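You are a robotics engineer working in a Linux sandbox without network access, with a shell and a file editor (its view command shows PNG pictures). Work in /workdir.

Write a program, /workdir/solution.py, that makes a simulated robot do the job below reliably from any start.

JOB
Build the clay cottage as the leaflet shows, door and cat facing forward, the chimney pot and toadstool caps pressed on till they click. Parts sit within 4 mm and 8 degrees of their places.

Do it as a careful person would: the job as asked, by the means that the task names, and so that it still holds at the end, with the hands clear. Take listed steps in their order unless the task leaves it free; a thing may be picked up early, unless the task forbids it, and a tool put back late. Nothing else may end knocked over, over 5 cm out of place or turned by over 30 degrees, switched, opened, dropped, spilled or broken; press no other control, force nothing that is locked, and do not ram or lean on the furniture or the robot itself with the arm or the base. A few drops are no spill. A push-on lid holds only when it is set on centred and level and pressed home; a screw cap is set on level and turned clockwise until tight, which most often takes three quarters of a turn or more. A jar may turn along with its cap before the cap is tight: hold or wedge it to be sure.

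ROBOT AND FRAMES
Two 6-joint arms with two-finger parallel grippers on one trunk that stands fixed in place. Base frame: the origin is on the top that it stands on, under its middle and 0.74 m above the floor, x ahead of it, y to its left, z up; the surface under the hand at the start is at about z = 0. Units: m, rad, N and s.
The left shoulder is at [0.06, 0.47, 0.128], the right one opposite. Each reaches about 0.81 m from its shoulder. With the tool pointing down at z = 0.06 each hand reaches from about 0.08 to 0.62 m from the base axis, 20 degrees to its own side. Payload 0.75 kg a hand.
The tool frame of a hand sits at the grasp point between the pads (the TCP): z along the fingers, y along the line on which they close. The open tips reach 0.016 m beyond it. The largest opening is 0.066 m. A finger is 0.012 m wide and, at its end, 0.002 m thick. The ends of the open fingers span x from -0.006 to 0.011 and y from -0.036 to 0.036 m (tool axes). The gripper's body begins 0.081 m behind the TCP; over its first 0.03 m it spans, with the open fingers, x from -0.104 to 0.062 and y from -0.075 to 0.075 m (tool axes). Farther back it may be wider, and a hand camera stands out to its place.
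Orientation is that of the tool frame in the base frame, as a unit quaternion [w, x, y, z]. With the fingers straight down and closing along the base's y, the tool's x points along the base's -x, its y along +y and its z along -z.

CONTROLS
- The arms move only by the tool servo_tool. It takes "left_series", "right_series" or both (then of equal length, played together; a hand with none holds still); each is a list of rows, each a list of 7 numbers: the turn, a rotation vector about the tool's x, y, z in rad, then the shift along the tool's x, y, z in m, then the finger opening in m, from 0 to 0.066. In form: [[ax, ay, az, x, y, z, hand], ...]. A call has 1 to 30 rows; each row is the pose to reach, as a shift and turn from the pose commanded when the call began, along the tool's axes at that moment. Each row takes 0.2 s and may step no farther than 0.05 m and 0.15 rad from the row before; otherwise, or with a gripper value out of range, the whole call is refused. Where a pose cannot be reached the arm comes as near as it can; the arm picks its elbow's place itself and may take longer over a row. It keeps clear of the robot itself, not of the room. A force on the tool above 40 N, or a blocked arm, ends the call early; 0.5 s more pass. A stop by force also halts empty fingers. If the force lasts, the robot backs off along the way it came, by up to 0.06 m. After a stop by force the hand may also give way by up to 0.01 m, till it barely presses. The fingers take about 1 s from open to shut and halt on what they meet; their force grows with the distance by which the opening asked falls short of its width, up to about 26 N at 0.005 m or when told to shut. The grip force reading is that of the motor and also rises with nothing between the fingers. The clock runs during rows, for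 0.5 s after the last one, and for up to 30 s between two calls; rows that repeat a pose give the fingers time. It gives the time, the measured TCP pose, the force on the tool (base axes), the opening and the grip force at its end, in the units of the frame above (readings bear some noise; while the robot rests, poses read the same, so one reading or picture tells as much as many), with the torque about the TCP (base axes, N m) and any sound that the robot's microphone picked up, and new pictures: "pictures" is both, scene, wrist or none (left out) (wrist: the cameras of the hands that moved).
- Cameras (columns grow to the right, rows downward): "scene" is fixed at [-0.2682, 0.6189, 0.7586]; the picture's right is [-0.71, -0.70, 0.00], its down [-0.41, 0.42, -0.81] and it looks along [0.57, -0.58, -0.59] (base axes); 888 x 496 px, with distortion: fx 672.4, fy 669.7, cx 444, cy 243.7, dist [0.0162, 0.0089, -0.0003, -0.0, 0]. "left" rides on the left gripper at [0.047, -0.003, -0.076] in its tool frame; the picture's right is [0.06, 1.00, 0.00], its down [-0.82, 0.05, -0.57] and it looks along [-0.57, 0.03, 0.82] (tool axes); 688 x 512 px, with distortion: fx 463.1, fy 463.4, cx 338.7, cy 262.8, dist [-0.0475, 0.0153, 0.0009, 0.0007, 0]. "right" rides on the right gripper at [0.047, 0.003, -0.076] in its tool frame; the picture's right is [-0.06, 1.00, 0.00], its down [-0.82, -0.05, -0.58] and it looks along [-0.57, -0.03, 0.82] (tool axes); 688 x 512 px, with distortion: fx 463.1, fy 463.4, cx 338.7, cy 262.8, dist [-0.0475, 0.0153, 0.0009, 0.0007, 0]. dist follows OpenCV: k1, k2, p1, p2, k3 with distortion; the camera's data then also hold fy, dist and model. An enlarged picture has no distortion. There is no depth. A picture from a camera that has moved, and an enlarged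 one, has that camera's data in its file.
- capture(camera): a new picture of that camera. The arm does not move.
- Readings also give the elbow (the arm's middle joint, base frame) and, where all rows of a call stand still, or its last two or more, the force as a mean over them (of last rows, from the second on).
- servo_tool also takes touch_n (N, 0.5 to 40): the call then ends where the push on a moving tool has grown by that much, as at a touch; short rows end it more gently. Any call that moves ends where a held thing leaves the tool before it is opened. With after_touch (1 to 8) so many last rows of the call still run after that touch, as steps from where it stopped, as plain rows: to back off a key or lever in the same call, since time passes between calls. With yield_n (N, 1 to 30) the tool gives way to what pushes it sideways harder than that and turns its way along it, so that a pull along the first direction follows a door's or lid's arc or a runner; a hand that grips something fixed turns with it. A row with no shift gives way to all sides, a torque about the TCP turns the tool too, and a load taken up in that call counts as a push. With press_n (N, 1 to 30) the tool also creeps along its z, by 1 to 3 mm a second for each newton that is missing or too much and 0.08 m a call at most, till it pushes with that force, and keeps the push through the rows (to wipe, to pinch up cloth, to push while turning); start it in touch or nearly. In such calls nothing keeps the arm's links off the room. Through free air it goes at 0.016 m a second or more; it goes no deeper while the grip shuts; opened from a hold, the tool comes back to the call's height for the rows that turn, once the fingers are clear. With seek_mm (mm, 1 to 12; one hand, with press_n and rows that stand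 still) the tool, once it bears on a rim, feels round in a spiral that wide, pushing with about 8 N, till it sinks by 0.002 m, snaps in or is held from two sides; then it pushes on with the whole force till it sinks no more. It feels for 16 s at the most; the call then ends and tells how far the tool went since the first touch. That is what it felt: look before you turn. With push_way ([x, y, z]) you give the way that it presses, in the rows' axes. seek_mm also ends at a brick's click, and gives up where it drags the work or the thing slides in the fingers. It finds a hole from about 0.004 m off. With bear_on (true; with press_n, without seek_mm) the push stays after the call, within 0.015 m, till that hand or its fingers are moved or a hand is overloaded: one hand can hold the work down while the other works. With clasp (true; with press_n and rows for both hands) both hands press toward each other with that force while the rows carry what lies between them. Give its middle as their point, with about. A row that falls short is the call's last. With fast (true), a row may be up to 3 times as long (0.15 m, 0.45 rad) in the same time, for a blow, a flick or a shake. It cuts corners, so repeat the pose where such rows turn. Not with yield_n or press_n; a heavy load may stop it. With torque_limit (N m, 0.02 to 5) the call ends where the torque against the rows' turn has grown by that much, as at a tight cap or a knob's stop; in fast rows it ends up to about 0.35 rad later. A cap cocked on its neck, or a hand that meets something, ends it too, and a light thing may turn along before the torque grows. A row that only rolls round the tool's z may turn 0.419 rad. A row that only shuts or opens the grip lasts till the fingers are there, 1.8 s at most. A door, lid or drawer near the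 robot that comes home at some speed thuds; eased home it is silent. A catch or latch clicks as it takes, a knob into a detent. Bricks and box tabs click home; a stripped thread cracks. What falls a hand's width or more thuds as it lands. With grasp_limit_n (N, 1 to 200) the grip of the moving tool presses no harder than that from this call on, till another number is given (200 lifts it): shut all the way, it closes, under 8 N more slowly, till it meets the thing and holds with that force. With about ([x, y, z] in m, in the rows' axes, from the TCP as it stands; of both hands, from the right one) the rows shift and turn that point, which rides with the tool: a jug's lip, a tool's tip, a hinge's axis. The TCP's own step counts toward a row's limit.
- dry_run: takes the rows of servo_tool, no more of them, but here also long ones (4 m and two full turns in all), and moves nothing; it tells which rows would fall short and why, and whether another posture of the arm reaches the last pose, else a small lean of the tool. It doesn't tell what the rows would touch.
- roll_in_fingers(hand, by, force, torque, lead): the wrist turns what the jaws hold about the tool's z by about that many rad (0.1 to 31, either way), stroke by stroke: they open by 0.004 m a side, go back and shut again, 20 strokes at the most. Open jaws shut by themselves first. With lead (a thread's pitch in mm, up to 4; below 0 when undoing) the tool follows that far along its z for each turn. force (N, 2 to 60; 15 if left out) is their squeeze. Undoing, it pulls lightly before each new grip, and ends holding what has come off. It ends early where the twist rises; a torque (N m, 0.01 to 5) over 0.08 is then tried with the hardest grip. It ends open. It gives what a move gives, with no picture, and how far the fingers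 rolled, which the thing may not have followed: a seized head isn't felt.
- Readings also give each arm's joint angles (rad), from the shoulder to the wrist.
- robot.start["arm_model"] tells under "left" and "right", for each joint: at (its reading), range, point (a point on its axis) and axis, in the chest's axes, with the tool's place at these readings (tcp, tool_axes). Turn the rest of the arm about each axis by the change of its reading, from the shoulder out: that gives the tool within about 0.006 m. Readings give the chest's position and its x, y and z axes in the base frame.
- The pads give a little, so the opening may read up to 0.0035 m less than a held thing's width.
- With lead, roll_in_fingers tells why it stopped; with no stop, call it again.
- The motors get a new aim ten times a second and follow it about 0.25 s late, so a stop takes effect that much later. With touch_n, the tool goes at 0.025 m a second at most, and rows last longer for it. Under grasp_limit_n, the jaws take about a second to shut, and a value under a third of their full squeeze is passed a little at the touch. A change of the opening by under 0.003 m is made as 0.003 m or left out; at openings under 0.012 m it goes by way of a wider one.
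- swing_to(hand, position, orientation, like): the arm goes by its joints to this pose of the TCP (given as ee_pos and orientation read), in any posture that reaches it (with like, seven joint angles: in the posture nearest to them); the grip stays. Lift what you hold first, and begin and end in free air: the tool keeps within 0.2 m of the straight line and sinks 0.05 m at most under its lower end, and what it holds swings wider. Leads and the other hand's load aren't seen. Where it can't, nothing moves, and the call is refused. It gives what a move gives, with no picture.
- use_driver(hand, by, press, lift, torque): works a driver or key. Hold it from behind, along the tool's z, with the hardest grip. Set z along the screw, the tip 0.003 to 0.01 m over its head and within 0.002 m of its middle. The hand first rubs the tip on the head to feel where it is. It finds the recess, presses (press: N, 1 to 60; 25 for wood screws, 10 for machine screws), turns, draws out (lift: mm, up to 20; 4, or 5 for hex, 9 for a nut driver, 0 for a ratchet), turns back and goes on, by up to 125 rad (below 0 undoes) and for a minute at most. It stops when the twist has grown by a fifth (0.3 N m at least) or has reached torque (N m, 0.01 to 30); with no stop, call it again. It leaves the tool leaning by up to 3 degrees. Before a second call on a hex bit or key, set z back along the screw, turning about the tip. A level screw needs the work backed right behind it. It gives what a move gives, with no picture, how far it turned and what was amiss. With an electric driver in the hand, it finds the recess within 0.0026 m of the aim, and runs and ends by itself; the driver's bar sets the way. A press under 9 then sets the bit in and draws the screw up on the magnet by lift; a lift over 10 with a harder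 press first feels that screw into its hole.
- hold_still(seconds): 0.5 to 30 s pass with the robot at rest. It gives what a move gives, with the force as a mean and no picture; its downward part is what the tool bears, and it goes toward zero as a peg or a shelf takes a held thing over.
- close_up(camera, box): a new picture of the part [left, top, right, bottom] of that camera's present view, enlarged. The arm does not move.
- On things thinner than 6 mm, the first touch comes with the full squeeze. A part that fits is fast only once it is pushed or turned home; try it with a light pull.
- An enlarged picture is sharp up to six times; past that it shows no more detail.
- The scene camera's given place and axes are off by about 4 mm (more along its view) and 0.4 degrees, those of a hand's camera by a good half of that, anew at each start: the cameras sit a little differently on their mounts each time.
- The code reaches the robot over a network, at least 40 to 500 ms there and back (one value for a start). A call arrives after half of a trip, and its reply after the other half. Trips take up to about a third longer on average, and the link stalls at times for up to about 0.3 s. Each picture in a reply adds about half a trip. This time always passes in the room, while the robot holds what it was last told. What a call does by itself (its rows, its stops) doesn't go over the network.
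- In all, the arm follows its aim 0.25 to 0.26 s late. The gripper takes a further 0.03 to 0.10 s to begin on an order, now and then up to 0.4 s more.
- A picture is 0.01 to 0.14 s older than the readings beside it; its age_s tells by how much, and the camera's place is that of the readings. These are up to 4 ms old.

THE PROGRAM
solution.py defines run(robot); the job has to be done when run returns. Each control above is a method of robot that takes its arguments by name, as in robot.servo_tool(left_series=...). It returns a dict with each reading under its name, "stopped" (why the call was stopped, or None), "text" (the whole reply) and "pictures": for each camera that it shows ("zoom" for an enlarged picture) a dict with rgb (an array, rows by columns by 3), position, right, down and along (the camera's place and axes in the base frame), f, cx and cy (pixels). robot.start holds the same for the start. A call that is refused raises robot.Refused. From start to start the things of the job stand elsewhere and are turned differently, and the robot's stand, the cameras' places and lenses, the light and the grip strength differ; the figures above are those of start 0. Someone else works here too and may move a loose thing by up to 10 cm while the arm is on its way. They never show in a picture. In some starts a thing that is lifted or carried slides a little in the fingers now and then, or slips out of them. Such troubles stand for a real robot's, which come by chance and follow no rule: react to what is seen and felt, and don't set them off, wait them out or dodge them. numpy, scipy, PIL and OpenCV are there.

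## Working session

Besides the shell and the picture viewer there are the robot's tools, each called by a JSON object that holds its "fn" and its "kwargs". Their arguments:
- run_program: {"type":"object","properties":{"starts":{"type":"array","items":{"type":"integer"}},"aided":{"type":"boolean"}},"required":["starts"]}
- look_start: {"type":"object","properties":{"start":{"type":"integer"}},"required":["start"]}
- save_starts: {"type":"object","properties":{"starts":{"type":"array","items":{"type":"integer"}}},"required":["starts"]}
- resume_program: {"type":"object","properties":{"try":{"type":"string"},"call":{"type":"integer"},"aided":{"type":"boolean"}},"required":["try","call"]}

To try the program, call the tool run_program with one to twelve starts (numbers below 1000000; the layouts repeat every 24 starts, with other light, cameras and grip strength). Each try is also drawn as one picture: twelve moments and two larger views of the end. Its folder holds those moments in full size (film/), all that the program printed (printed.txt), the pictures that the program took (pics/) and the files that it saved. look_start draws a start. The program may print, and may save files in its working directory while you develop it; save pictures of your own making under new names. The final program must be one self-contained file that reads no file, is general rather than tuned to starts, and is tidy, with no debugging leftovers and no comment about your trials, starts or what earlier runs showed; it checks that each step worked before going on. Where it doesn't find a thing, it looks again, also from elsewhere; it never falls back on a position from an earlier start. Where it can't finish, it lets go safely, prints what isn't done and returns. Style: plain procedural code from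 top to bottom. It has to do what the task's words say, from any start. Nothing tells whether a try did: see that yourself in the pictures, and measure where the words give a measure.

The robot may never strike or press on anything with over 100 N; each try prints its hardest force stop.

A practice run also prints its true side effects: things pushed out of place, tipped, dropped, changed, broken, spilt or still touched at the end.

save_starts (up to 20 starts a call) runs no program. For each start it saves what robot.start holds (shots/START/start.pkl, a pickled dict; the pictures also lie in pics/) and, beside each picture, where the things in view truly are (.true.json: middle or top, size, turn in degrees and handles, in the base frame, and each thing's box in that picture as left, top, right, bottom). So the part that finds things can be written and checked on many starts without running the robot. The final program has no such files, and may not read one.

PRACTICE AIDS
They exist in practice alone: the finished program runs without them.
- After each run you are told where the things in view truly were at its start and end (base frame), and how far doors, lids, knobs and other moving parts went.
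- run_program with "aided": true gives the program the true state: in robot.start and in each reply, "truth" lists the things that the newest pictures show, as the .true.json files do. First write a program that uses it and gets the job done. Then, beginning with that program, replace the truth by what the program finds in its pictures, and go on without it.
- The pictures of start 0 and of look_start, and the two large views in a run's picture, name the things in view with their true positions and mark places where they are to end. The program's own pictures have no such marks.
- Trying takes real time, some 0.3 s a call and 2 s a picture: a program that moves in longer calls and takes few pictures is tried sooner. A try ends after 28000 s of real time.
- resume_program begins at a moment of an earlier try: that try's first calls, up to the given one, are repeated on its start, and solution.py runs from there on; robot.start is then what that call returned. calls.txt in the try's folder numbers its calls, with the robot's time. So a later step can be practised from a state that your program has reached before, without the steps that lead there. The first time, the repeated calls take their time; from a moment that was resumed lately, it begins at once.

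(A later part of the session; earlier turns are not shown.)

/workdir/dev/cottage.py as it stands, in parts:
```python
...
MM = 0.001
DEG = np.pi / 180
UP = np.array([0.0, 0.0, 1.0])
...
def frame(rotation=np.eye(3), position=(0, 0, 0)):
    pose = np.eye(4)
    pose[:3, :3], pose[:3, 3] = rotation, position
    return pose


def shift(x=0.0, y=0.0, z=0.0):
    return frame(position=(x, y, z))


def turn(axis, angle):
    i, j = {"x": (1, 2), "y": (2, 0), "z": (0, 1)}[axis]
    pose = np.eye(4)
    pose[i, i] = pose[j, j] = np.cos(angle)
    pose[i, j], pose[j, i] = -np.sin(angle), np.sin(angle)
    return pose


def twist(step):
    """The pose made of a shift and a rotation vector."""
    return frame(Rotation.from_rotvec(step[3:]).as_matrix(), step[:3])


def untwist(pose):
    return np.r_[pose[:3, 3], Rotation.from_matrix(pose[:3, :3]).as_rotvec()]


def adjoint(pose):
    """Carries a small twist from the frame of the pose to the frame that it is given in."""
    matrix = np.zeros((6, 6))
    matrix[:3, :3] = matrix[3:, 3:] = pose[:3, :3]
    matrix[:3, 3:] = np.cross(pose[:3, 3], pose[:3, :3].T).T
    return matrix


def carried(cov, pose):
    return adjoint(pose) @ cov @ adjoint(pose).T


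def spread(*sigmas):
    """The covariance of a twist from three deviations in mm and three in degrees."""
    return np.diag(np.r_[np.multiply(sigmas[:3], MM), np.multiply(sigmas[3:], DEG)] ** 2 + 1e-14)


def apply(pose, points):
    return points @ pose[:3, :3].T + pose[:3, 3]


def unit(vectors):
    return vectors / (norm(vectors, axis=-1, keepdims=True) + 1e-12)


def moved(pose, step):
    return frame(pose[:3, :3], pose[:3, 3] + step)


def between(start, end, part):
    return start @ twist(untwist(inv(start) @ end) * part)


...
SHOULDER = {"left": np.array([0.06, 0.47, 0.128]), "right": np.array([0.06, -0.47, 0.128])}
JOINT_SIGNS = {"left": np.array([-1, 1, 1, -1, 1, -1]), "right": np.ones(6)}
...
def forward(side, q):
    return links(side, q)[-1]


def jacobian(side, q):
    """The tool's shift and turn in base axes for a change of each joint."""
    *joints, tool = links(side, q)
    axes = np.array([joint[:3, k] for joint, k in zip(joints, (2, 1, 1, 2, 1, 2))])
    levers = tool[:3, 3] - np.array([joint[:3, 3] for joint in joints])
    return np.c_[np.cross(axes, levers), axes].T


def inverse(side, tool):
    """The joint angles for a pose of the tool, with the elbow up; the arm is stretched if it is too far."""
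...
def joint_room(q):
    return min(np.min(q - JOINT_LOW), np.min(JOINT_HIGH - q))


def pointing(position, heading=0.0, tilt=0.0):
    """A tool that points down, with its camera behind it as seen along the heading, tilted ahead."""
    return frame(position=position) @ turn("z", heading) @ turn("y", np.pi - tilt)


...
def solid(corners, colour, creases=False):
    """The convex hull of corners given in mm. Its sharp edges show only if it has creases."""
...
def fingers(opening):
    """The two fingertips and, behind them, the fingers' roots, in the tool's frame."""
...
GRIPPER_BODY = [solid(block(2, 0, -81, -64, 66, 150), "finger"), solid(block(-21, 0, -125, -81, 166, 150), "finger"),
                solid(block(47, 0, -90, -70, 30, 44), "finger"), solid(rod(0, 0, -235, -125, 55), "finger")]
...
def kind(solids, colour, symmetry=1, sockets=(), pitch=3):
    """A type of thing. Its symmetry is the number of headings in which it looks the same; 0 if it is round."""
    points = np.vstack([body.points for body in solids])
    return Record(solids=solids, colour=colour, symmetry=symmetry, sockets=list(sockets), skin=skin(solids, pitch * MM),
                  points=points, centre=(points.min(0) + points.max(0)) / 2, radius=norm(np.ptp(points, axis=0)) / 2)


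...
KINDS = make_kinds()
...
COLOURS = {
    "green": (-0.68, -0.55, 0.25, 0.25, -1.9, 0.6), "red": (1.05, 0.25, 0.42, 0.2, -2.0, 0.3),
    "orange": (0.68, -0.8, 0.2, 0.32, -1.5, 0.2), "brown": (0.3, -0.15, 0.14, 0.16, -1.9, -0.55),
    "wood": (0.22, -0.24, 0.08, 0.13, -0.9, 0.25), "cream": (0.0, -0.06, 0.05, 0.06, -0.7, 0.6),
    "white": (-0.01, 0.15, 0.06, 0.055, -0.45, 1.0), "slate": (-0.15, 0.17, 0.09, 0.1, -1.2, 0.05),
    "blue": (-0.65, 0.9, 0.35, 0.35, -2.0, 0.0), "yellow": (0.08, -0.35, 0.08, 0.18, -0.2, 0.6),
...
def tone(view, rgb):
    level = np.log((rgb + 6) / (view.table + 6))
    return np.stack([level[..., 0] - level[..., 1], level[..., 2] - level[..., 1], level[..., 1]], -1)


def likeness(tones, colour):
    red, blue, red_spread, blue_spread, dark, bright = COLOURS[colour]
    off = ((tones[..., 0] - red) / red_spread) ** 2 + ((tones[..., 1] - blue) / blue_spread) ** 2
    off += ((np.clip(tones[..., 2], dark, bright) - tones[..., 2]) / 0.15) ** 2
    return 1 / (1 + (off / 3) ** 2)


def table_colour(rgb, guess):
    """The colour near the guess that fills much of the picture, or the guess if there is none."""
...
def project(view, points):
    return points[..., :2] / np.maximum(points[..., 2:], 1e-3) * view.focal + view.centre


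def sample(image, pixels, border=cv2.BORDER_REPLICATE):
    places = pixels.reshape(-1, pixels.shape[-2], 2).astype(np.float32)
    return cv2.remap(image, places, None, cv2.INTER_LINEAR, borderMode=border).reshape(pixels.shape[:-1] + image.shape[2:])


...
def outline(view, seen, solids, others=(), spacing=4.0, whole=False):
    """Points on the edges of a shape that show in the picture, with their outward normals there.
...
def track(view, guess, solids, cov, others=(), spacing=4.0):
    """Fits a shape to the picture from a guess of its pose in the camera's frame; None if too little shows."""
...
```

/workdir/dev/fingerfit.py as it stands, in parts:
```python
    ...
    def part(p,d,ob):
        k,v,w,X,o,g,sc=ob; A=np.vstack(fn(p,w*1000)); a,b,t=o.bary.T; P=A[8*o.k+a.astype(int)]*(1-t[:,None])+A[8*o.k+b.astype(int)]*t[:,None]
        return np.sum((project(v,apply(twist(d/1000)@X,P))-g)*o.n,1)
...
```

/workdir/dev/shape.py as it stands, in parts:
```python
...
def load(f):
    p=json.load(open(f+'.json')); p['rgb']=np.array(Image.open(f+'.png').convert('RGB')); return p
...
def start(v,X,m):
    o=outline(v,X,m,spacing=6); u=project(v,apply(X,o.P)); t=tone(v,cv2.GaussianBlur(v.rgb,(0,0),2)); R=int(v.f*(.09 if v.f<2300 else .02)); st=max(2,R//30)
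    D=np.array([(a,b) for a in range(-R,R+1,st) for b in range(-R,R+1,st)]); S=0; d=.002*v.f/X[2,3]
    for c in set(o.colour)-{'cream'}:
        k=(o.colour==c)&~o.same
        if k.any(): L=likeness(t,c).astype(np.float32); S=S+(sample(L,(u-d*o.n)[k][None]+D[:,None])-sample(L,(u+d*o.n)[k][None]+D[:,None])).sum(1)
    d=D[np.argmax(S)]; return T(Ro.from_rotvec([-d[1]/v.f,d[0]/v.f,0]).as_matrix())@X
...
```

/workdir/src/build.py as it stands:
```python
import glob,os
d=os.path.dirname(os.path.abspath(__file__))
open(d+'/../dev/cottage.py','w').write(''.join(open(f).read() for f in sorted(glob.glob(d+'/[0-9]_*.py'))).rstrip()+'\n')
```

```bash
cd /workdir/src; cat > 4_arms.py <<'E'
# ---------------------------------------------------------------- the arms

WIDE_OPEN = 0.066
SAG = np.array([0, 14, 7, 0, 0, 0]) * 1e-3  # how far each joint comes to rest beyond its aim, rad
FRICTION = np.array([2, 9, 6.5, 2.5, 2.5, 4]) * 1e-3  # how far it trails its aim, rad


def rotation_of(quaternion):
    return Rotation.from_quat(np.roll(quaternion, -1)).as_matrix()


def camera_of(picture):
    axes = np.array([picture["right"], picture["down"], picture["along"]]).T
    return frame(Rotation.from_matrix(axes).as_matrix(), picture["position"])


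def new_arm(side, start):
    """An arm holds things like a board does, so it too has a holder and a pose in that holder's frame."""
    tool = frame(rotation_of(start[side + "_orientation"]), start[side + "_ee_pos"])
    picture = start["pictures"][side]
    rgb = picture["rgb"].astype(np.float32)
    grey = np.median(rgb[:150, :, 1]) * np.array([0.95, 1, 0.86])
    mount = inv(tool) @ camera_of(picture)
    return Record(side=side, holder=None, local=tool, q=None, offsets=np.zeros(6), mount=mount, given_mount=mount, aim=None,
                  trim=np.zeros((2, 6)), opening=WIDE_OPEN, asked=WIDE_OPEN, table=table_colour(rgb, grey), load=None)


def note(bench, reply):
    """Takes in the readings of a reply. The tool's position refines the coarser joint angles."""
    for side, arm in bench.arms.items():
        q = np.delete(reply[side + "_joint angles"], 2) * JOINT_SIGNS[side]
        lever = jacobian(side, q)[:3]
        miss = np.array(reply[side + "_ee_pos"]) - forward(side, q)[:3, 3]
        arm.q = q + lever.T @ np.linalg.solve(lever @ lever.T + 0.03 * np.eye(3), miss)
        arm.local, arm.opening = forward(side, arm.q + arm.offsets), reply[side + "_grip_width"]
    return reply


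def swing(bench, arm, tool):
    """Goes by the joints to a pose in free air."""
    q = inverse(arm.side, tool) - arm.offsets - SAG
    aim = forward(arm.side, q)
    note(bench, bench.robot.swing_to(hand=arm.side, position=aim[:3, 3].tolist(),
                                     orientation=np.roll(Rotation.from_matrix(aim[:3, :3]).as_quat(), 1).tolist(),
                                     like=np.insert(q * JOINT_SIGNS[arm.side], 2, 0).tolist()))
    arm.aim = aim


def play(bench, arm, aims, **options):
    """Sends the motors through these aims, one in each row."""
    rows = [np.r_[np.roll(untwist(inv(arm.aim) @ aim), 3), arm.asked].tolist() for aim in aims]
    reply = note(bench, bench.robot.servo_tool(**{arm.side + "_series": rows}, **options))
    arm.aim = aims[-1]
    return reply


def glide(bench, arm, goal, stride=0.02, free=True, **options):
    """Moves straight to a pose, leading each joint by its friction. In free air it learns that lead."""
    step = untwist(inv(arm.local) @ goal)
    rows = int(min(max(norm(step[:3]) / stride, norm(step[3:]) / 0.08), 28)) + 1
    path = [inverse(arm.side, between(arm.local, goal, k / rows)) - arm.offsets for k in range(rows + 1)]
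    aims = []
    for before, q in zip(path, path[1:]):
        way = np.clip((q - before) * rows / 4e-4, -1, 1)
        lead = FRICTION * way + arm.trim[0] * (1 - way) / 2 + arm.trim[1] * (1 + way) / 2
        aims.append(forward(arm.side, q - SAG + lead))
    reply = play(bench, arm, aims, **options)
    if free and not reply["stopped"]:
        short = np.clip(path[-1] - arm.q, -0.004, 0.004)
        arm.trim += 0.6 * short * np.array([way <= -1, way >= 1])
    return reply


def set_fingers(bench, arm, opening, **options):
    arm.asked = float(np.clip(opening, 0, WIDE_OPEN))
    return play(bench, arm, [arm.aim], **options)


def view_of(arm, picture):
    """A picture without distortion, with its camera's pose and the part that the fingers leave free."""
    rgb = picture["rgb"]
    if "dist" in picture:
        lens, plain = [np.array([[picture["f"], 0, picture["cx"]], [0, picture[key], picture["cy"]], [0, 0, 1]]) for key in ("fy", "f")]
        maps = cv2.initUndistortRectifyMap(lens, np.array(picture["dist"], float), None, plain, rgb.shape[1::-1], cv2.CV_32FC1)
        rgb = cv2.remap(rgb, *maps, cv2.INTER_CUBIC, borderMode=cv2.BORDER_REPLICATE)
    rgb = rgb.astype(np.float32)
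    view = Record(arm=arm, q=arm.q, pose=arm.local @ arm.mount, rgb=rgb, table=table_colour(rgb, arm.table), maps={},
                  focal=picture["f"], centre=np.array([picture["cx"], picture["cy"]]), free=np.ones(rgb.shape[:2], np.float32))
    view.free = uncovered(view, [(inv(arm.mount), fingers(arm.opening))], 3)
    return view


def uncovered(view, shapes, margin):
    """The free part of a picture without these shapes, given by their poses in the camera's frame."""
    free = view.free.copy()
    for seen, solids in shapes:
        for body in solids:
            points = apply(seen, body.points)
            if points[:, 2].min() > 0.003:
                hull = cv2.convexHull(project(view, points).clip(-3e4, 3e4).astype(np.int32))
                cv2.fillConvexPoly(free, hull, 0)
                cv2.polylines(free, [hull], True, 0, 2 * margin + 1)
    return free


def snap(bench, arm):
    return view_of(arm, note(bench, bench.robot.capture(camera=arm.side))["pictures"][arm.side])


E
cat > /workdir/solution.py <<'E'
import sys,pickle,time; sys.path.insert(0,'/workdir/dev')
from cottage import *
def viewpoint(arm,target,distance,heading,tilt):
    tool=pointing((0,0,0),heading,tilt); cam=tool@arm.mount
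    return moved(tool,np.r_[target,0]-apply(cam,np.array([0,-.14,1])*distance))
SURVEY={'left':[(.43,.22,.36,-10,-5),(.40,.02,.36,-45,0),(.24,.08,.30,-110,-10),(.10,.14,.34,-70,-20),(.24,.10,.28,-20,5)],
 'right':[(.44,-.43,.36,0,-10),(.20,-.37,.30,70,-5),(.05,-.24,.34,120,-15),(.23,-.13,.32,100,5),(.22,.03,.34,65,10),(.28,-.17,.30,10,-20),(.44,-.16,.36,45,0)]}
def run(robot):
    bench=Record(robot=robot,arms={s:new_arm(s,robot.start) for s in('left','right')}); note(bench,robot.start); out=[robot.start]
    for side,arm in bench.arms.items():
        for x,y,d,h,t in SURVEY[side]:
            goal=viewpoint(arm,(x,y),d,h*DEG,t*DEG)
            try: swing(bench,arm,goal)
            except robot.Refused as e: print(side,x,y,'refused',e); continue
            r=robot.capture(camera=side); r['aim']=arm.aim; out.append(r)
        swing(bench,arm,pointing((.28,SHOULDER[side][1],.25)))
    pickle.dump(out,open('S.pkl','wb')); print(r['clock'])
E
python3 build.py; cd /workdir; python3 - <<'E'
from solution import *
np.set_printoptions(linewidth=200,precision=2,suppress=True)
st=pickle.load(open('shots/0/start.pkl','rb'))
for side in SURVEY:
    arm=new_arm(side,st); print(arm.table)
    for x,y,d,h,t in SURVEY[side]:
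        g=viewpoint(arm,(x,y),d,h*DEG,t*DEG); q=inverse(side,g); print(side,g[:3,3],q,round(joint_room(q),2),apply(g,GRIPPER_BODY[1].points).max(0),apply(g,GRIPPER_BODY[1].points).min(0))
E
```

```text
[217.12 224.   187.48]
left [0.33 0.23 0.26] [-0.7   0.08  1.38 -0.04  1.76 -0.53] 0.39 [0.46 0.31 0.39] [0.27 0.13 0.33]
left [0.31 0.1  0.25] [-0.98  0.33  1.05  0.    1.76 -0.19] 0.39 [0.44 0.19 0.37] [ 0.21 -0.03  0.33]
left [0.25 0.13 0.21] [-1.12  0.18  1.43  0.13  1.66  0.81] 0.49 [0.34 0.2  0.34] [ 0.14 -0.01  0.27]
left [0.08 0.16 0.25] [-1.44  0.06  1.45 -0.08  1.97 -0.24] 0.18 [0.2  0.21 0.39] [0.   0.   0.29]
left [0.15 0.13 0.17] [-1.36 -0.03  1.81  0.08  1.31 -1.03] 0.84 [0.26 0.22 0.3 ] [0.05 0.02 0.24]
[157.84 162.4  135.62]
right [ 0.36 -0.42  0.26] [ 0.13 -0.05  1.52  0.02  1.85  0.14] 0.3 [ 0.49 -0.35  0.4 ] [ 0.32 -0.5   0.33]
right [ 0.17 -0.44  0.2 ] [ 0.39 -0.8   2.3  -0.07  1.7  -0.84] 0.45 [ 0.28 -0.31  0.33] [ 0.08 -0.52  0.27]
right [ 0.07 -0.28  0.25] [ 1.64 -0.42  1.93 -0.12  1.86 -0.47] 0.29 [ 0.15 -0.13  0.39] [-0.06 -0.35  0.3 ]
right [ 0.25 -0.25  0.2 ] [ 0.82 -0.26  1.94  0.07  1.41 -0.93] 0.74 [ 0.33 -0.14  0.34] [ 0.16 -0.33  0.28]
right [ 0.15 -0.1   0.21] [ 1.34 -0.04  1.71 -0.04  1.31  0.22] 0.84 [0.26 0.01 0.35] [ 0.05 -0.21  0.28]
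right [ 0.26 -0.17  0.21] [0.86 0.18 1.44 0.23 1.8  0.71] 0.35 [ 0.41 -0.07  0.35] [ 0.22 -0.25  0.25]
right [ 0.35 -0.24  0.25] [ 0.67  0.04  1.46  0.    1.64 -0.12] 0.51 [ 0.48 -0.11  0.37] [ 0.25 -0.34  0.33]
```

{"fn": "run_program", "kwargs": {"starts": [0,3,5,7,11,16]}}

```text
start 0: the program crashed; ended at 33 s after 26 calls; force stops 0; side effects: none; picture: runs/012_start0/film.png
truly, at the start (base frame, m): cottage lawn middle [0.162, -0.131, 0.008], turned 13.0 degrees; battery tea light middle [0.14, 0.02, 0.018], turned 72.0 degrees; blue door wall middle [0.215, 0.004, 0.039], turned 0.0 degrees; window wall middle [0.215, 0.039, 0.039], turned 0.0 degrees; window wall middle [0.215, 0.073, 0.039], turned 0.0 degrees; window wall middle [0.215, 0.107, 0.039], turned 0.0 degrees; corner log middle [0.196, -0.346, 0.039], turned -90.0 degrees; corner log middle [0.196, -0.39, 0.039], turned -90.0 degrees; corner log middle [0.244, -0.346, 0.039], turned -90.0 degrees; corner log middle [0.244, -0.39, 0.039], turned -90.0 degrees; cottage roof middle [0.383, 0.071, 0.028], turned -69.0 degrees; toadstool stem middle [0.392, -0.391, 0.023], turned 164.0 degrees; toadstool stem middle [0.221, -0.26, 0.023], turned 39.0 degrees; picket fence middle [0.215, 0.175, 0.024], turned 0.0 degrees; picket fence middle [0.215, 0.141, 0.024], turned 0.0 degrees; cat figure middle [0.329, -0.238, 0.026], turned 105.0 degrees
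truly, at the end (base frame, m): cottage lawn middle [0.162, -0.131, 0.008], turned 13.0 degrees; battery tea light middle [0.14, 0.02, 0.018], turned 72.0 degrees; blue door wall middle [0.215, 0.004, 0.039], turned 0.0 degrees; window wall middle [0.215, 0.039, 0.039], turned 0.0 degrees; window wall middle [0.215, 0.073, 0.039], turned 0.0 degrees; window wall middle [0.215, 0.107, 0.039], turned 0.0 degrees; corner log middle [0.196, -0.346, 0.039], turned -90.0 degrees; corner log middle [0.196, -0.39, 0.039], turned -90.0 degrees; corner log middle [0.244, -0.346, 0.039], turned -90.0 degrees; corner log middle [0.244, -0.39, 0.039], turned -90.0 degrees; cottage roof middle [0.383, 0.071, 0.028], turned -69.0 degrees; toadstool stem middle [0.392, -0.391, 0.023], turned 164.0 degrees; toadstool stem middle [0.221, -0.26, 0.023], turned 39.0 degrees; picket fence middle [0.215, 0.175, 0.024], turned 0.0 degrees; picket fence middle [0.215, 0.141, 0.024], turned 0.0 degrees; cat figure middle [0.329, -0.238, 0.026], turned 105.0 degrees
Traceback (most recent call last):
  File "solution.py", line 17, in run
    pickle.dump(out,open('S.pkl','wb')); print(r['clock'])
                                               ~^^^^^^^^^
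KeyError: 'clock'

start 3: the program crashed; ended at 27 s after 26 calls; force stops 0; side effects: none; picture: runs/012_start3/film.png
truly, at the start (base frame, m): cottage lawn middle [0.295, -0.11, 0.008], turned -7.0 degrees; battery tea light middle [0.423, 0.264, 0.018], turned 67.0 degrees; blue door wall middle [0.265, 0.054, 0.039], turned 0.0 degrees; window wall middle [0.265, 0.089, 0.039], turned 0.0 degrees; window wall middle [0.265, 0.123, 0.039], turned 0.0 degrees; window wall middle [0.265, 0.157, 0.039], turned 0.0 degrees; corner log middle [0.246, -0.296, 0.039], turned -90.0 degrees; corner log middle [0.246, -0.34, 0.039], turned -90.0 degrees; corner log middle [0.294, -0.296, 0.039], turned -90.0 degrees; corner log middle [0.294, -0.34, 0.039], turned -90.0 degrees; cottage roof middle [0.38, 0.072, 0.028], turned -100.0 degrees; toadstool stem middle [0.447, -0.392, 0.023], turned 143.0 degrees; toadstool stem middle [0.355, -0.256, 0.023], turned -140.0 degrees; picket fence middle [0.265, 0.191, 0.024], turned 0.0 degrees; cat figure middle [0.061, -0.252, 0.026], turned -126.0 degrees; chimney pot middle [0.18, 0.03, 0.009], turned 137.0 degrees
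truly, at the end (base frame, m): cottage lawn middle [0.295, -0.11, 0.008], turned -7.0 degrees; battery tea light middle [0.423, 0.264, 0.018], turned 67.0 degrees; blue door wall middle [0.265, 0.054, 0.039], turned 0.0 degrees; window wall middle [0.265, 0.089, 0.039], turned 0.0 degrees; window wall middle [0.265, 0.123, 0.039], turned 0.0 degrees; window wall middle [0.265, 0.157, 0.039], turned 0.0 degrees; corner log middle [0.246, -0.296, 0.039], turned -90.0 degrees; corner log middle [0.246, -0.34, 0.039], turned -90.0 degrees; corner log middle [0.294, -0.296, 0.039], turned -90.0 degrees; corner log middle [0.294, -0.34, 0.039], turned -90.0 degrees; cottage roof middle [0.38, 0.072, 0.028], turned -100.0 degrees; toadstool stem middle [0.447, -0.392, 0.023], turned 143.0 degrees; toadstool stem middle [0.355, -0.256, 0.023], turned -140.0 degrees; picket fence middle [0.265, 0.225, 0.024], turned 0.0 degrees; picket fence middle [0.265, 0.191, 0.024], turned 0.0 degrees; cat figure middle [0.061, -0.252, 0.026], turned -126.0 degrees
Traceback (most recent call last):
  File "solution.py", line 17, in run
    pickle.dump(out,open('S.pkl','wb')); print(r['clock'])
                                               ~^^^^^^^^^
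KeyError: 'clock'

start 5: the program crashed; ended at 28 s after 26 calls; force stops 0; side effects: none; picture: runs/012_start5/film.png
truly, at the start (base frame, m): cottage lawn middle [0.178, -0.155, 0.008], turned 180.0 degrees; battery tea light middle [0.061, 0.07, 0.018], turned 24.0 degrees; blue door wall middle [0.215, 0.054, 0.039], turned 0.0 degrees; window wall middle [0.215, 0.089, 0.039], turned 0.0 degrees; window wall middle [0.215, 0.123, 0.039], turned 0.0 degrees; window wall middle [0.215, 0.157, 0.039], turned 0.0 degrees; corner log middle [0.196, -0.296, 0.039], turned -90.0 degrees; corner log middle [0.196, -0.34, 0.039], turned -90.0 degrees; corner log middle [0.244, -0.296, 0.039], turned -90.0 degrees; corner log middle [0.244, -0.34, 0.039], turned -90.0 degrees; cottage roof middle [0.357, 0.111, 0.028], turned 50.0 degrees; toadstool stem middle [0.305, -0.242, 0.023], turned -93.0 degrees; toadstool stem middle [0.143, -0.269, 0.023], turned -105.0 degrees; picket fence middle [0.215, 0.225, 0.024], turned 0.0 degrees; picket fence middle [0.215, 0.191, 0.024], turned 0.0 degrees; cat figure middle [0.295, -0.308, 0.026], turned 174.0 degrees
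truly, at the end (base frame, m): cottage lawn middle [0.178, -0.155, 0.008], turned 180.0 degrees; battery tea light middle [0.061, 0.07, 0.018], turned 24.0 degrees; blue door wall middle [0.215, 0.054, 0.039], turned 0.0 degrees; window wall middle [0.215, 0.089, 0.039], turned 0.0 degrees; window wall middle [0.215, 0.123, 0.039], turned 0.0 degrees; window wall middle [0.215, 0.157, 0.039], turned 0.0 degrees; corner log middle [0.196, -0.296, 0.039], turned -90.0 degrees; corner log middle [0.196, -0.34, 0.039], turned -90.0 degrees; corner log middle [0.244, -0.296, 0.039], turned -90.0 degrees; corner log middle [0.244, -0.34, 0.039], turned -90.0 degrees; cottage roof middle [0.357, 0.111, 0.028], turned 50.0 degrees; toadstool stem middle [0.305, -0.242, 0.023], turned -93.0 degrees; toadstool stem middle [0.143, -0.269, 0.023], turned -105.0 degrees; picket fence middle [0.215, 0.225, 0.024], turned 0.0 degrees; picket fence middle [0.215, 0.191, 0.024], turned 0.0 degrees; cat figure middle [0.295, -0.308, 0.026], turned 174.0 degrees
Traceback (most recent call last):
  File "solution.py", line 17, in run
    pickle.dump(out,open('S.pkl','wb')); print(r['clock'])
                                               ~^^^^^^^^^
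KeyError: 'clock'

start 7: the program crashed; ended at 31 s after 26 calls; force stops 0; side effects: none; picture: runs/012_start7/film.png
truly, at the start (base frame, m): cottage lawn middle [0.286, -0.109, 0.008], turned -89.0 degrees; battery tea light middle [0.493, 0.159, 0.018], turned 115.0 degrees; blue door wall middle [0.265, 0.054, 0.039], turned 0.0 degrees; window wall middle [0.265, 0.089, 0.039], turned 0.0 degrees; window wall middle [0.265, 0.123, 0.039], turned 0.0 degrees; window wall middle [0.265, 0.157, 0.039], turned 0.0 degrees; corner log middle [0.246, -0.296, 0.039], turned -90.0 degrees; corner log middle [0.246, -0.34, 0.039], turned -90.0 degrees; corner log middle [0.294, -0.296, 0.039], turned -90.0 degrees; corner log middle [0.294, -0.34, 0.039], turned -90.0 degrees; cottage roof middle [0.387, 0.089, 0.028], turned -83.0 degrees; toadstool stem middle [0.325, -0.444, 0.023], turned -18.0 degrees; toadstool stem middle [0.429, -0.263, 0.023], turned 114.0 degrees; cat figure middle [0.44, -0.097, 0.026], turned -175.0 degrees; chimney pot middle [0.401, -0.215, 0.009], turned -127.0 degrees; toadstool cap middle [0.401, -0.443, 0.009], turned 150.0 degrees
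truly, at the end (base frame, m): cottage lawn middle [0.286, -0.109, 0.008], turned -89.0 degrees; battery tea light middle [0.493, 0.159, 0.018], turned 115.0 degrees; blue door wall middle [0.265, 0.054, 0.039], turned 0.0 degrees; window wall middle [0.265, 0.089, 0.039], turned 0.0 degrees; window wall middle [0.265, 0.123, 0.039], turned 0.0 degrees; window wall middle [0.265, 0.157, 0.039], turned 0.0 degrees; corner log middle [0.246, -0.296, 0.039], turned -90.0 degrees; corner log middle [0.246, -0.34, 0.039], turned -90.0 degrees; corner log middle [0.294, -0.296, 0.039], turned -90.0 degrees; corner log middle [0.294, -0.34, 0.039], turned -90.0 degrees; cottage roof middle [0.387, 0.089, 0.028], turned -83.0 degrees; toadstool stem middle [0.325, -0.444, 0.023], turned -18.0 degrees; toadstool stem middle [0.429, -0.263, 0.023], turned 114.0 degrees; picket fence middle [0.265, 0.225, 0.024], turned 0.0 degrees; picket fence middle [0.265, 0.191, 0.024], turned 0.0 degrees; cat figure middle [0.44, -0.097, 0.026], turned -175.0 degrees
Traceback (most recent call last):
  File "solution.py", line 17, in run
    pickle.dump(out,open('S.pkl','wb')); print(r['clock'])
                                               ~^^^^^^^^^
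KeyError: 'clock'

start 11: the program crashed; ended at 34 s after 26 calls; force stops 0; side effects: none; picture: runs/012_start11/film.png
truly, at the start (base frame, m): cottage lawn middle [0.305, -0.116, 0.008], turned 104.0 degrees; battery tea light middle [0.054, 0.264, 0.018], turned 78.0 degrees; blue door wall middle [0.215, 0.054, 0.039], turned 0.0 degrees; window wall middle [0.215, 0.089, 0.039], turned 0.0 degrees; window wall middle [0.215, 0.123, 0.039], turned 0.0 degrees; window wall middle [0.215, 0.157, 0.039], turned 0.0 degrees; corner log middle [0.196, -0.296, 0.039], turned -90.0 degrees; corner log middle [0.244, -0.296, 0.039], turned -90.0 degrees; corner log middle [0.244, -0.34, 0.039], turned -90.0 degrees; cottage roof middle [0.399, 0.154, 0.028], turned 178.0 degrees; toadstool stem middle [0.327, -0.357, 0.023], turned 135.0 degrees; toadstool stem middle [0.158, -0.2, 0.023], turned 3.0 degrees; picket fence middle [0.215, 0.225, 0.024], turned 0.0 degrees; picket fence middle [0.215, 0.191, 0.024], turned 0.0 degrees; cat figure middle [0.404, -0.499, 0.026], turned 160.0 degrees; chimney pot middle [0.089, -0.303, 0.009], turned 45.0 degrees
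truly, at the end (base frame, m): cottage lawn middle [0.305, -0.116, 0.008], turned 104.0 degrees; battery tea light middle [0.054, 0.264, 0.018], turned 78.0 degrees; blue door wall middle [0.215, 0.054, 0.039], turned 0.0 degrees; window wall middle [0.215, 0.089, 0.039], turned 0.0 degrees; window wall middle [0.215, 0.123, 0.039], turned 0.0 degrees; window wall middle [0.215, 0.157, 0.039], turned 0.0 degrees; corner log middle [0.196, -0.296, 0.039], turned -90.0 degrees; corner log middle [0.244, -0.296, 0.039], turned -90.0 degrees; corner log middle [0.244, -0.34, 0.039], turned -90.0 degrees; cottage roof middle [0.399, 0.154, 0.028], turned 178.0 degrees; toadstool stem middle [0.327, -0.357, 0.023], turned 135.0 degrees; toadstool stem middle [0.158, -0.2, 0.023], turned 3.0 degrees; picket fence middle [0.215, 0.225, 0.024], turned 0.0 degrees; picket fence middle [0.215, 0.191, 0.024], turned 0.0 degrees; cat figure middle [0.404, -0.499, 0.026], turned 160.0 degrees; chimney pot middle [0.089, -0.303, 0.009], turned 45.0 degrees
Traceback (most recent call last):
  File "solution.py", line 17, in run
    pickle.dump(out,open('S.pkl','wb')); print(r['clock'])
                                               ~^^^^^^^^^
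KeyError: 'clock'

start 16: the program crashed; ended at 24 s after 26 calls; force stops 0; side effects: none; picture: runs/012_start16/film.png
truly, at the start (base frame, m): cottage lawn middle [0.261, -0.157, 0.008], turned 145.0 degrees; battery tea light middle [0.428, 0.13, 0.018], turned -36.0 degrees; blue door wall middle [0.265, 0.004, 0.039], turned 0.0 degrees; window wall middle [0.265, 0.039, 0.039], turned 0.0 degrees; window wall middle [0.265, 0.073, 0.039], turned 0.0 degrees; window wall middle [0.265, 0.107, 0.039], turned 0.0 degrees; corner log middle [0.246, -0.346, 0.039], turned -90.0 degrees; corner log middle [0.246, -0.39, 0.039], turned -90.0 degrees; corner log middle [0.294, -0.346, 0.039], turned -90.0 degrees; corner log middle [0.294, -0.39, 0.039], turned -90.0 degrees; cottage roof middle [0.379, 0.243, 0.028], turned 61.0 degrees; toadstool stem middle [0.218, -0.48, 0.023], turned -46.0 degrees; toadstool stem middle [0.441, -0.084, 0.023], turned 175.0 degrees; picket fence middle [0.265, 0.175, 0.024], turned 0.0 degrees; picket fence middle [0.265, 0.141, 0.024], turned 0.0 degrees; cat figure middle [0.437, -0.17, 0.026], turned -85.0 degrees
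truly, at the end (base frame, m): cottage lawn middle [0.261, -0.157, 0.008], turned 145.0 degrees; battery tea light middle [0.428, 0.13, 0.018], turned -36.0 degrees; blue door wall middle [0.265, 0.004, 0.039], turned 0.0 degrees; window wall middle [0.265, 0.039, 0.039], turned 0.0 degrees; window wall middle [0.265, 0.073, 0.039], turned 0.0 degrees; window wall middle [0.265, 0.107, 0.039], turned 0.0 degrees; corner log middle [0.246, -0.346, 0.039], turned -90.0 degrees; corner log middle [0.246, -0.39, 0.039], turned -90.0 degrees; corner log middle [0.294, -0.346, 0.039], turned -90.0 degrees; corner log middle [0.294, -0.39, 0.039], turned -90.0 degrees; cottage roof middle [0.379, 0.243, 0.028], turned 61.0 degrees; toadstool stem middle [0.218, -0.48, 0.023], turned -46.0 degrees; toadstool stem middle [0.441, -0.084, 0.023], turned 175.0 degrees; picket fence middle [0.265, 0.175, 0.024], turned 0.0 degrees; picket fence middle [0.265, 0.141, 0.024], turned 0.0 degrees; cat figure middle [0.437, -0.17, 0.026], turned -85.0 degrees
Traceback (most recent call last):
  File "solution.py", line 17, in run
    pickle.dump(out,open('S.pkl','wb')); print(r['clock'])
                                               ~^^^^^^^^^
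KeyError: 'clock'
```

```bash
cd /workdir/src; python3 - <<'E'
s=open('4_arms.py').read()
s=s.replace('''    return view_of(arm, note(bench, bench.robot.capture(camera=arm.side))["pictures"][arm.side])''','''    return view_of(arm, play(bench, arm, [arm.aim], pictures="wrist")["pictures"][arm.side])''').replace("given_mount=mount, ","")
open('4_arms.py','w').write(s)
E
cat > 5_world.py <<'E'
# ---------------------------------------------------------------- the things on the table

WORK_AREA = np.array([[-0.12, -0.62], [0.66, 0.42]])
CAMERA_SCATTER = spread(0.5, 0.5, 0.5, 0.15, 0.15, 0.15)  # of a calibrated camera from one pose to the next
GOOD_FIT = 0.27


def pose_of(thing):
    return thing.local if thing.holder is None else pose_of(thing.holder) @ thing.local


def middle_of(thing):
    return apply(pose_of(thing), thing.kind.centre)


def family(bench, thing):
    """A thing and all that it holds."""
    return [thing] + [member for part in bench.things if part.holder is thing for member in family(bench, part)]


def new_thing(bench, name, local, holder=None, seat=None):
    thing = Record(name=name, kind=KINDS[name], holder=holder, local=local, seat=seat, cov=spread(2, 2, 1, 1, 1, 2), serial=len(bench.things))
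    bench.things.append(thing)
    return thing


def shape_of(bench, thing):
    """Its solids and the mouths of its empty holes."""
    filled = [id(part.seat) for part in bench.things if part.holder is thing]
    return thing.kind.solids + [place.mouth for place in thing.kind.sockets if place.mouth and id(place) not in filled]


def stocked(name):
    """The solids of a thing as it comes: the rack and the stand are full."""
    solids = list(KINDS[name].solids)
    for place in KINDS[name].sockets if name in ("rack", "stand") else ():
        parts = KINDS[place.holds].solids if place.holds else []
        for body in parts:
            solids.append(solid(apply(place.seat, body.points) / MM, body.colour))
            solids[-1].flat = body.flat
        solids += [] if parts else [place.mouth]
    return solids


def in_front(bench, view, thing=None):
    """Poses in the camera's frame and solids of all that might hide a thing."""
    return [(inv(view.pose) @ pose_of(other), other.kind.solids) for other in bench.things if other is not thing]


def colour_map(view, colour):
    if "tones" not in view.maps:
        view.maps["tones"] = tone(view, cv2.GaussianBlur(view.rgb, (0, 0), 1.0).clip(0))
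    if colour not in view.maps:
        view.maps[colour] = likeness(view.maps["tones"], colour).astype(np.float32)
    return view.maps[colour]


def patches(view, free, name):
    """Places on the table under the patches that have the colour and about the size of such a thing."""
    sort = KINDS[name]
    mask = cv2.morphologyEx(((colour_map(view, sort.colour) > 0.5) * free).astype(np.uint8), cv2.MORPH_OPEN, np.ones((3, 3)))
    _, _, stats, centres = cv2.connectedComponentsWithStats(cv2.morphologyEx(mask, cv2.MORPH_CLOSE, np.ones((5, 5))))
    sizes, places = np.sort(np.ptp(sort.points, axis=0)), []
    for area, centre in zip(stats[1:, cv2.CC_STAT_AREA], centres[1:]):
        ray = view.pose[:3, :3] @ np.r_[(centre - view.centre) / view.focal, 1]
        depth = (sort.centre[2] - view.pose[2, 3]) / min(ray[2], -1e-3)
        place, area = view.pose[:3, 3] + ray * depth, area * (depth / view.focal) ** 2
        least = 0.04 * sizes[1] * sizes[2] if sort.radius > 0.06 else 0.3 * sizes[0] * sizes[1]
        if least < area < 2 * sizes[1] * sizes[2] and np.all((place[:2] > WORK_AREA[0]) & (place[:2] < WORK_AREA[1])):
            places.append((area, place[:2]))
    return [place for _, place in sorted(places, key=lambda item: -item[0])[:6]]


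def slide(view, free, solids, pose, reach, pitch):
    """Slides a shape over the table to where its colours lie inside its outline and not outside."""
    seen, steps = inv(view.pose) @ pose, np.arange(-reach, reach + pitch / 2, pitch)
    scale = view.focal / max(apply(seen, solids[0].centre)[2], 0.05)
    line = outline(view, seen, solids, spacing=max(5.0, solids[0].radius * scale / 12), whole=True)
    grid = np.array([(x, y, 0) for x in steps for y in steps])
    offsets, worth = (grid @ view.pose[:3, :3]).astype(np.float32), np.zeros(len(grid))
    for colour in set(line.colours) & set(COLOURS) - {"cream"}:
        k = (line.colours == colour) & ~line.inner
        if k.any():
            image = np.dstack([colour_map(view, colour), free])
            inside, outside = [sample(image, project(view, offsets[:, None] + apply(seen, points).astype(np.float32)), cv2.BORDER_CONSTANT)
                               for points in (line.points[k] + side * max(2.0, 0.8 * pitch * scale) * line.outward[k] for side in (-1, 1))]
            worth += np.sum((inside[..., 0] - outside[..., 0] - 0.15) * inside[..., 1] * outside[..., 1], 1)
    return worth.max() / max(len(line.points), 1), moved(pose, grid[worth.argmax()])


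def resting_poses(name, fallen):
    """The ways in which a thing may rest on the table, with its middle over the origin."""
    sort = KINDS[name]
    leans = [turn("y", np.pi / 2)] if name == "pot" and not fallen else [np.eye(4)]
    if fallen:
        leans += [turn("y", np.pi / 2)] if sort.symmetry == 0 else [turn("x", np.pi / 2), turn("x", -np.pi / 2)]
    poses = []
    for lean in leans:
        middle = apply(lean, sort.centre)
        rest = moved(lean, -np.r_[middle[:2], apply(lean, sort.points)[:, 2].min()])
        headings = 1 if sort.symmetry == 0 and lean[2, 2] ** 2 > 0.5 else 36 if sort.radius > 0.06 else 18
        poses += [turn("z", 2 * np.pi * k / headings) @ rest for k in range(headings)]
    return poses


def doubt(view, pose, sliding, turning, camera=CAMERA_SCATTER):
    """The covariance of a pose as seen, for a thing that may be so many mm and degrees off on the table."""
    upright = frame(pose[:3, :3].T) @ shift()
    return carried(spread(sliding, sliding, 0.6, 0.3, 0.3, turning), upright) + carried(camera, inv(pose) @ view.pose)


def search(bench, view, name, fallen=False, camera=CAMERA_SCATTER):
    """All that looks like such a thing in a picture, apart from the things already known."""
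    sort, solids, others = KINDS[name], stocked(name), in_front(bench, view)
    free, found = uncovered(view, others, 3), []
    for place in patches(view, free, name):
        reach = sort.radius * (1 if sort.radius > 0.06 else 0.4)
        rough = [slide(view, free, solids, moved(rest, np.r_[place, 0]), reach, reach / (12 if sort.radius > 0.06 else 4))
                 for rest in resting_poses(name, fallen)]
        tried, fits = [], []
        for worth, pose in sorted(rough, key=lambda item: -item[0]):
            if worth > 0.04 and len(tried) < 4 and all(np.trace(pose[:3, :3].T @ other[:3, :3]) < 2.7 for other in tried):
                tried.append(pose)
                pose = max((slide(view, free, solids, pose @ turn("z", k * 3.3 * DEG), reach / 6, reach / 30) for k in (-1, 0, 1)),
                           key=lambda item: item[0])[1] if sort.radius > 0.06 else pose
                fits.append(track(view, inv(view.pose) @ pose, solids, doubt(view, pose, 2.5, 3 if sort.radius > 0.06 else 8, camera), others))
        fits = [fit for fit in fits if fit and fit.score > GOOD_FIT and fit.share > 0.15]
        found += sorted(fits, key=lambda fit: -fit.score * fit.count ** 0.5)[:1]
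    return found


def on_table(pose, sort):
    """The nearest pose in which the thing rests squarely on the table."""
    axis = np.argmax(abs(pose[2, :3]))
    down = pose[:3, axis] * np.sign(pose[2, axis])
    if sort.symmetry == 0 and axis < 2:
        down = unit(UP - pose[:3, 2] * pose[2, 2])
    rotation = Rotation.from_rotvec(np.cross(down, UP)).as_matrix() @ pose[:3, :3]
    middle = apply(pose, sort.centre) - rotation @ sort.centre
    return frame(rotation, np.r_[middle[:2], -(sort.points @ rotation[2]).min()])


def calibrate(bench, sightings):
    """Fits the arms' joint offsets, the cameras' mounts and the things' places to the sightings."""
    things = list({id(seen.thing): seen.thing for seen in sightings}.values())
    column = {id(owner): 12 * k for k, owner in enumerate(bench.arms.values())}
    column.update({id(thing): 24 + 3 * k for k, thing in enumerate(things)})
    for tolerance in (30, 10, 4, 3, 3):
        normal, pull = np.eye(24 + 3 * len(things)), np.zeros(24 + 3 * len(things))
        for arm in bench.arms.values():
            k = column[id(arm)]
            normal[k:k + 6, k:k + 6], pull[k:k + 6] = np.eye(6) / 0.03 ** 2, -arm.offsets / 0.03 ** 2
            normal[k + 6:k + 12, k + 6:k + 12] = inv(arm.mount_cov)
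            pull[k + 6:k + 12] = -inv(arm.mount_cov) @ untwist(inv(arm.first_mount) @ arm.mount)
        for seen in sightings:
            arm, pose = seen.view.arm, seen.thing.local
            tool = forward(arm.side, seen.view.q + arm.offsets)
            expected = inv(tool @ arm.mount) @ pose
            effect = np.c_[-adjoint(inv(pose) @ shift(*tool[:3, 3])) @ jacobian(arm.side, seen.view.q + arm.offsets),
                           -adjoint(inv(expected)), adjoint(frame(pose[:3, :3].T))[:, [0, 1, 5]]]
            keep = inv(np.eye(6) + seen.fit.info @ carried(CAMERA_SCATTER, inv(expected)))
            miss = untwist(inv(seen.fit.seen) @ expected)
            info, force = keep @ seen.fit.info, keep @ (seen.fit.pull - seen.fit.info @ miss)
            seen.misfit = np.sqrt(max(miss @ info @ miss, 0))
            weight = 1 / (1 + (seen.misfit / tolerance) ** 2)
            columns = np.r_[column[id(arm)] + np.arange(12), column[id(seen.thing)] + np.arange(3)]
            normal[np.ix_(columns, columns)] += weight * effect.T @ info @ effect
            pull[columns] += weight * effect.T @ force
        step = np.linalg.solve(normal, pull)
        for arm in bench.arms.values():
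            k = column[id(arm)]
            arm.offsets, arm.mount = arm.offsets + step[k:k + 6], arm.mount @ twist(step[k + 6:k + 12])
            arm.local, arm.cov = forward(arm.side, arm.q + arm.offsets), inv(normal)[k:k + 12, k:k + 12]
        for thing in things:
            x, y, heading = step[column[id(thing)]:][:3]
            thing.local = frame(turn("z", heading)[:3, :3] @ thing.local[:3, :3], thing.local[:3, 3] + [x, y, 0])


def calibrate_mount(arm, view):
    """The fingertips show where the camera really sits on the hand."""
    seen, whole = inv(arm.mount), Record(**{**vars(view), "free": np.ones_like(view.free)})
    whole.free[330:] = 0
    fit = track(whole, seen, fingers(arm.opening)[:2], carried(spread(2.5, 2.5, 3, 0.2, 0.2, 0.2), arm.mount))
    arm.mount_cov = spread(2.5, 2.5, 3, 0.2, 0.2, 0.2)
    if fit and fit.score > GOOD_FIT:
        arm.mount, arm.mount_cov = inv(fit.seen), carried(fit.cov + spread(0.3, 0.2, 0.3, 0, 0, 0), fit.seen)
    arm.first_mount, arm.cov = arm.mount, np.diag(np.r_[np.full(6, 0.025 ** 2), np.diag(arm.mount_cov)])


def camera_doubt(view):
    """Brings a picture's pose up to date with the calibration, and tells how uncertain it still is."""
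    arm = view.arm
    tool = forward(arm.side, view.q + arm.offsets)
    view.pose = tool @ arm.mount
    effect = np.c_[adjoint(inv(view.pose) @ shift(*tool[:3, 3])) @ jacobian(arm.side, view.q + arm.offsets), np.eye(6)]
    return effect @ arm.cov @ effect.T + CAMERA_SCATTER


def take_stock(bench, views, name, count, sightings):
    """Finds so many things of a kind in the pictures, and adds all sightings of them."""
    fits = [(view, fit) for view in views for fit in search(bench, view, name, camera=camera_doubt(view))]
    for view, fit in sorted(fits, key=lambda item: -item[1].score * item[1].share ** 0.5):
        pose = on_table(view.pose @ fit.seen, KINDS[name])
        known = [thing for thing in bench.things if thing.name == name]
        if len(known) < count and all(norm(thing.local[:2, 3] - pose[:2, 3]) > 0.03 for thing in known):
            thing = new_thing(bench, name, pose)
            sightings.append(Record(view=view, thing=thing, fit=fit))
            for other in sorted(views, key=lambda other: (other.arm is not view.arm, norm(other.pose[:3, 3] - view.pose[:3, 3])))[1:]:
                calibrate(bench, sightings)
                cov = camera_doubt(other)
                again = track(other, inv(other.pose) @ thing.local, stocked(name), doubt(other, thing.local, 2, 1, cov), in_front(bench, other, thing))
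                if again and again.score > GOOD_FIT and again.share > 0.15:
                    sightings.append(Record(view=other, thing=thing, fit=again))
            for place in thing.kind.sockets if name in ("rack", "stand") else ():
                if place.holds:
                    new_thing(bench, place.holds, place.seat, thing, place)


E
python3 build.py; cat > ../dev/tools.py <<'E'
import sys,pickle,glob,json,time; sys.path.insert(0,'/workdir/dev')
import cottage as C
from cottage import *
np.set_printoptions(linewidth=220,precision=2,suppress=True)
def draw(view,items,scale=1,box=None,others=()):
    im=np.clip(view.rgb,0,255).astype(np.uint8)[:,:,::-1].copy(); x0,y0=(box or (0,0))[:2]
    if box: im=im[box[1]:box[3],box[0]:box[2]]
    im=cv2.resize(im,None,fx=scale,fy=scale,interpolation=cv2.INTER_CUBIC if scale>1 else cv2.INTER_AREA)
    for i,(X,m) in enumerate(items):
        o=outline(view,X,m,[it for j,it in enumerate(items) if j!=i]+list(others),spacing=5/scale)
        for u,s in zip((project(view,apply(X,o.points))-[x0,y0]+.5)*scale-.5,o.inner): cv2.circle(im,tuple(np.int32(u.clip(-1e4,1e4)*16)),10,(255,255,0) if s else (255,0,255),-1,cv2.LINE_AA,4)
    return im
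def overlay(bench,view,scale=1,box=None): return draw(view,[(inv(view.pose)@pose_of(t),shape_of(bench,t)) for t in bench.things],scale,box)
def sheet(ims,cols,path='/workdir/v/a.png'):
    H,W=max(i.shape[0] for i in ims),max(i.shape[1] for i in ims); ims=[np.pad(i,((0,H-i.shape[0]),(0,W-i.shape[1]),(0,0))) for i in ims]
    while len(ims)%cols: ims.append(ims[0]*0)
    cv2.imwrite(path,np.vstack([np.hstack(ims[i:i+cols]) for i in range(0,len(ims),cols)]))
def heading(p): return np.degrees(np.arctan2(p[1,0],p[0,0]) if abs(p[2,2])>.7 else np.arctan2(p[1,2],p[0,2]))
def truth(start):
    out={}
    for f in glob.glob(f'/workdir/shots/{start%24}/pics/*.true.json'):
        for t in json.load(open(f))['things']: out[(t['name'],tuple(t['centre']))]=t
    return list(out.values())
E
cat > /tmp/t1.py <<'E'
import sys; sys.path.insert(0,'/workdir/dev')
from tools import *
for n in sys.argv[1:]:
    S=pickle.load(open(f'/workdir/runs/012_start{n}/S.pkl','rb')); st=S[0]
    bench=Record(arms={s:new_arm(s,st) for s in('left','right')},things=[]); note(bench,st); given={s:a.mount for s,a in bench.arms.items()}
    for s,a in bench.arms.items(): calibrate_mount(a,view_of(a,st['pictures'][s]))
    views=[]
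    for r in S[1:]:
        s=list(r['pictures'])[0]; a=bench.arms[s]; p=r['pictures'][s]; a.q=inverse(s,camera_of(p)@inv(given[s])); a.local=forward(s,a.q); views.append(view_of(a,p))
    sight=[]; T=[]
    for name,c in (('lawn',1),('rack',1),('stand',1),('roof',1),('leaflet',1),('cap',2),('cat',1),('pot',1),('light',1),('stem',2)):
        t0=time.time(); take_stock(bench,views,name,c,sight); T.append(time.time()-t0)
    calibrate(bench,sight); tr=truth(int(n)); print('start',n,np.array(T))
    for t in bench.things:
        if t.holder is None:
            m=middle_of(t); e=min(tr,key=lambda u:norm(np.array(u['centre'])[:2]-m[:2])); ss=[s for s in sight if s.thing is t]
            print(' ',t.name.ljust(7),m*1000,round(heading(t.local),1),((m-e['centre'])*1000,e['yaw']) if norm(m-e['centre'])<.02 else '',' '.join(f'{s.fit.score:.2f}/{s.misfit:.0f}' for s in ss))
    for s,a in bench.arms.items(): print(' ',s,a.offsets*1000,np.sqrt(np.diag(a.cov))[:6]*1000,untwist(inv(given[s])@a.mount)*1000,untwist(inv(a.first_mount)@a.mount)*1000)
    for v in views: camera_doubt(v)
    sheet([overlay(bench,v,.7) for v in views],4)
E
time python3 /tmp/t1.py 0
```

```text
start 0 [2.24 8.11 2.52 5.37 2.3  1.39 2.01 1.42 1.22 2.34]
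  lawn    [ 153.78 -128.81    8.  ] 13.3 (array([-8.22,  2.19,  0.  ]), 13.0) 0.70/2 0.64/1 0.63/1 0.61/1 0.68/1 0.75/1 0.39/2
  rack    [207.45  94.95   8.  ] 0.3  0.43/2 0.43/1 0.34/4 0.32/4 0.29/5
  stand   [ 212.41 -386.94    8.  ] 0.2  0.47/1 0.43/1
  roof    [375.36  76.95  24.55] -68.3 (array([-7.64,  5.95, -3.45]), -69.0) 0.52/5 0.69/5 0.55/3 0.52/7 0.37/2 0.41/6 0.46/4
  leaflet [ 548.64 -150.15  132.33] 0.1  0.70/1 0.57/2 0.54/2
  cap     [ 380.19 -233.84    8.35] -16.9  0.55/1 0.41/1 0.50/0 0.50/0 0.47/1 0.36/1
  cap     [ 324.45 -346.24    8.35] 0.8  0.60/1 0.41/0
  cat     [ 320.46 -235.18   26.  ] 110.1 (array([-8.54,  2.82,  0.  ]), 105.0) 0.52/2 0.41/2 0.46/1 0.36/0 0.39/1
  pot     [ 413.14 -169.58    9.4 ] 26.2  0.73/0 0.63/0 0.71/0 0.61/1 0.62/0 0.34/1 0.44/2
  light   [130.99  23.87  18.  ] -4.2 (array([-9.01,  3.87,  0.  ]), 72.0) 0.58/1 0.27/1 0.46/1 0.40/0 0.28/0
  stem    [ 383.73 -387.92   23.  ] -16.6 (array([-8.27,  3.08,  0.  ]), 164.0) 0.50/1
  stem    [ 213.25 -256.46   23.  ] -10.5 (array([-7.75,  3.54,  0.  ]), 39.0) 0.46/1 0.45/1 0.36/0 0.36/1
  left [-6.36  0.2   1.47 65.51 53.48 73.35] [2.69 3.36 4.86 2.22 3.57 4.23] [1.3  1.3  7.1  2.89 2.09 1.8 ] [ 0.11 -0.16 -0.25  0.62  0.14  0.05]
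  right [-8.84 -2.66  3.74 35.94 37.31  7.42] [1.96 1.86 2.28 1.27 1.77 1.93] [-0.21 -1.09  0.35  4.23  1.36  4.66] [-0.11  0.22 -0.07 -1.81  3.6   0.61]
real	0m30.541s
user	0m36.920s
sys	0m0.331s
```

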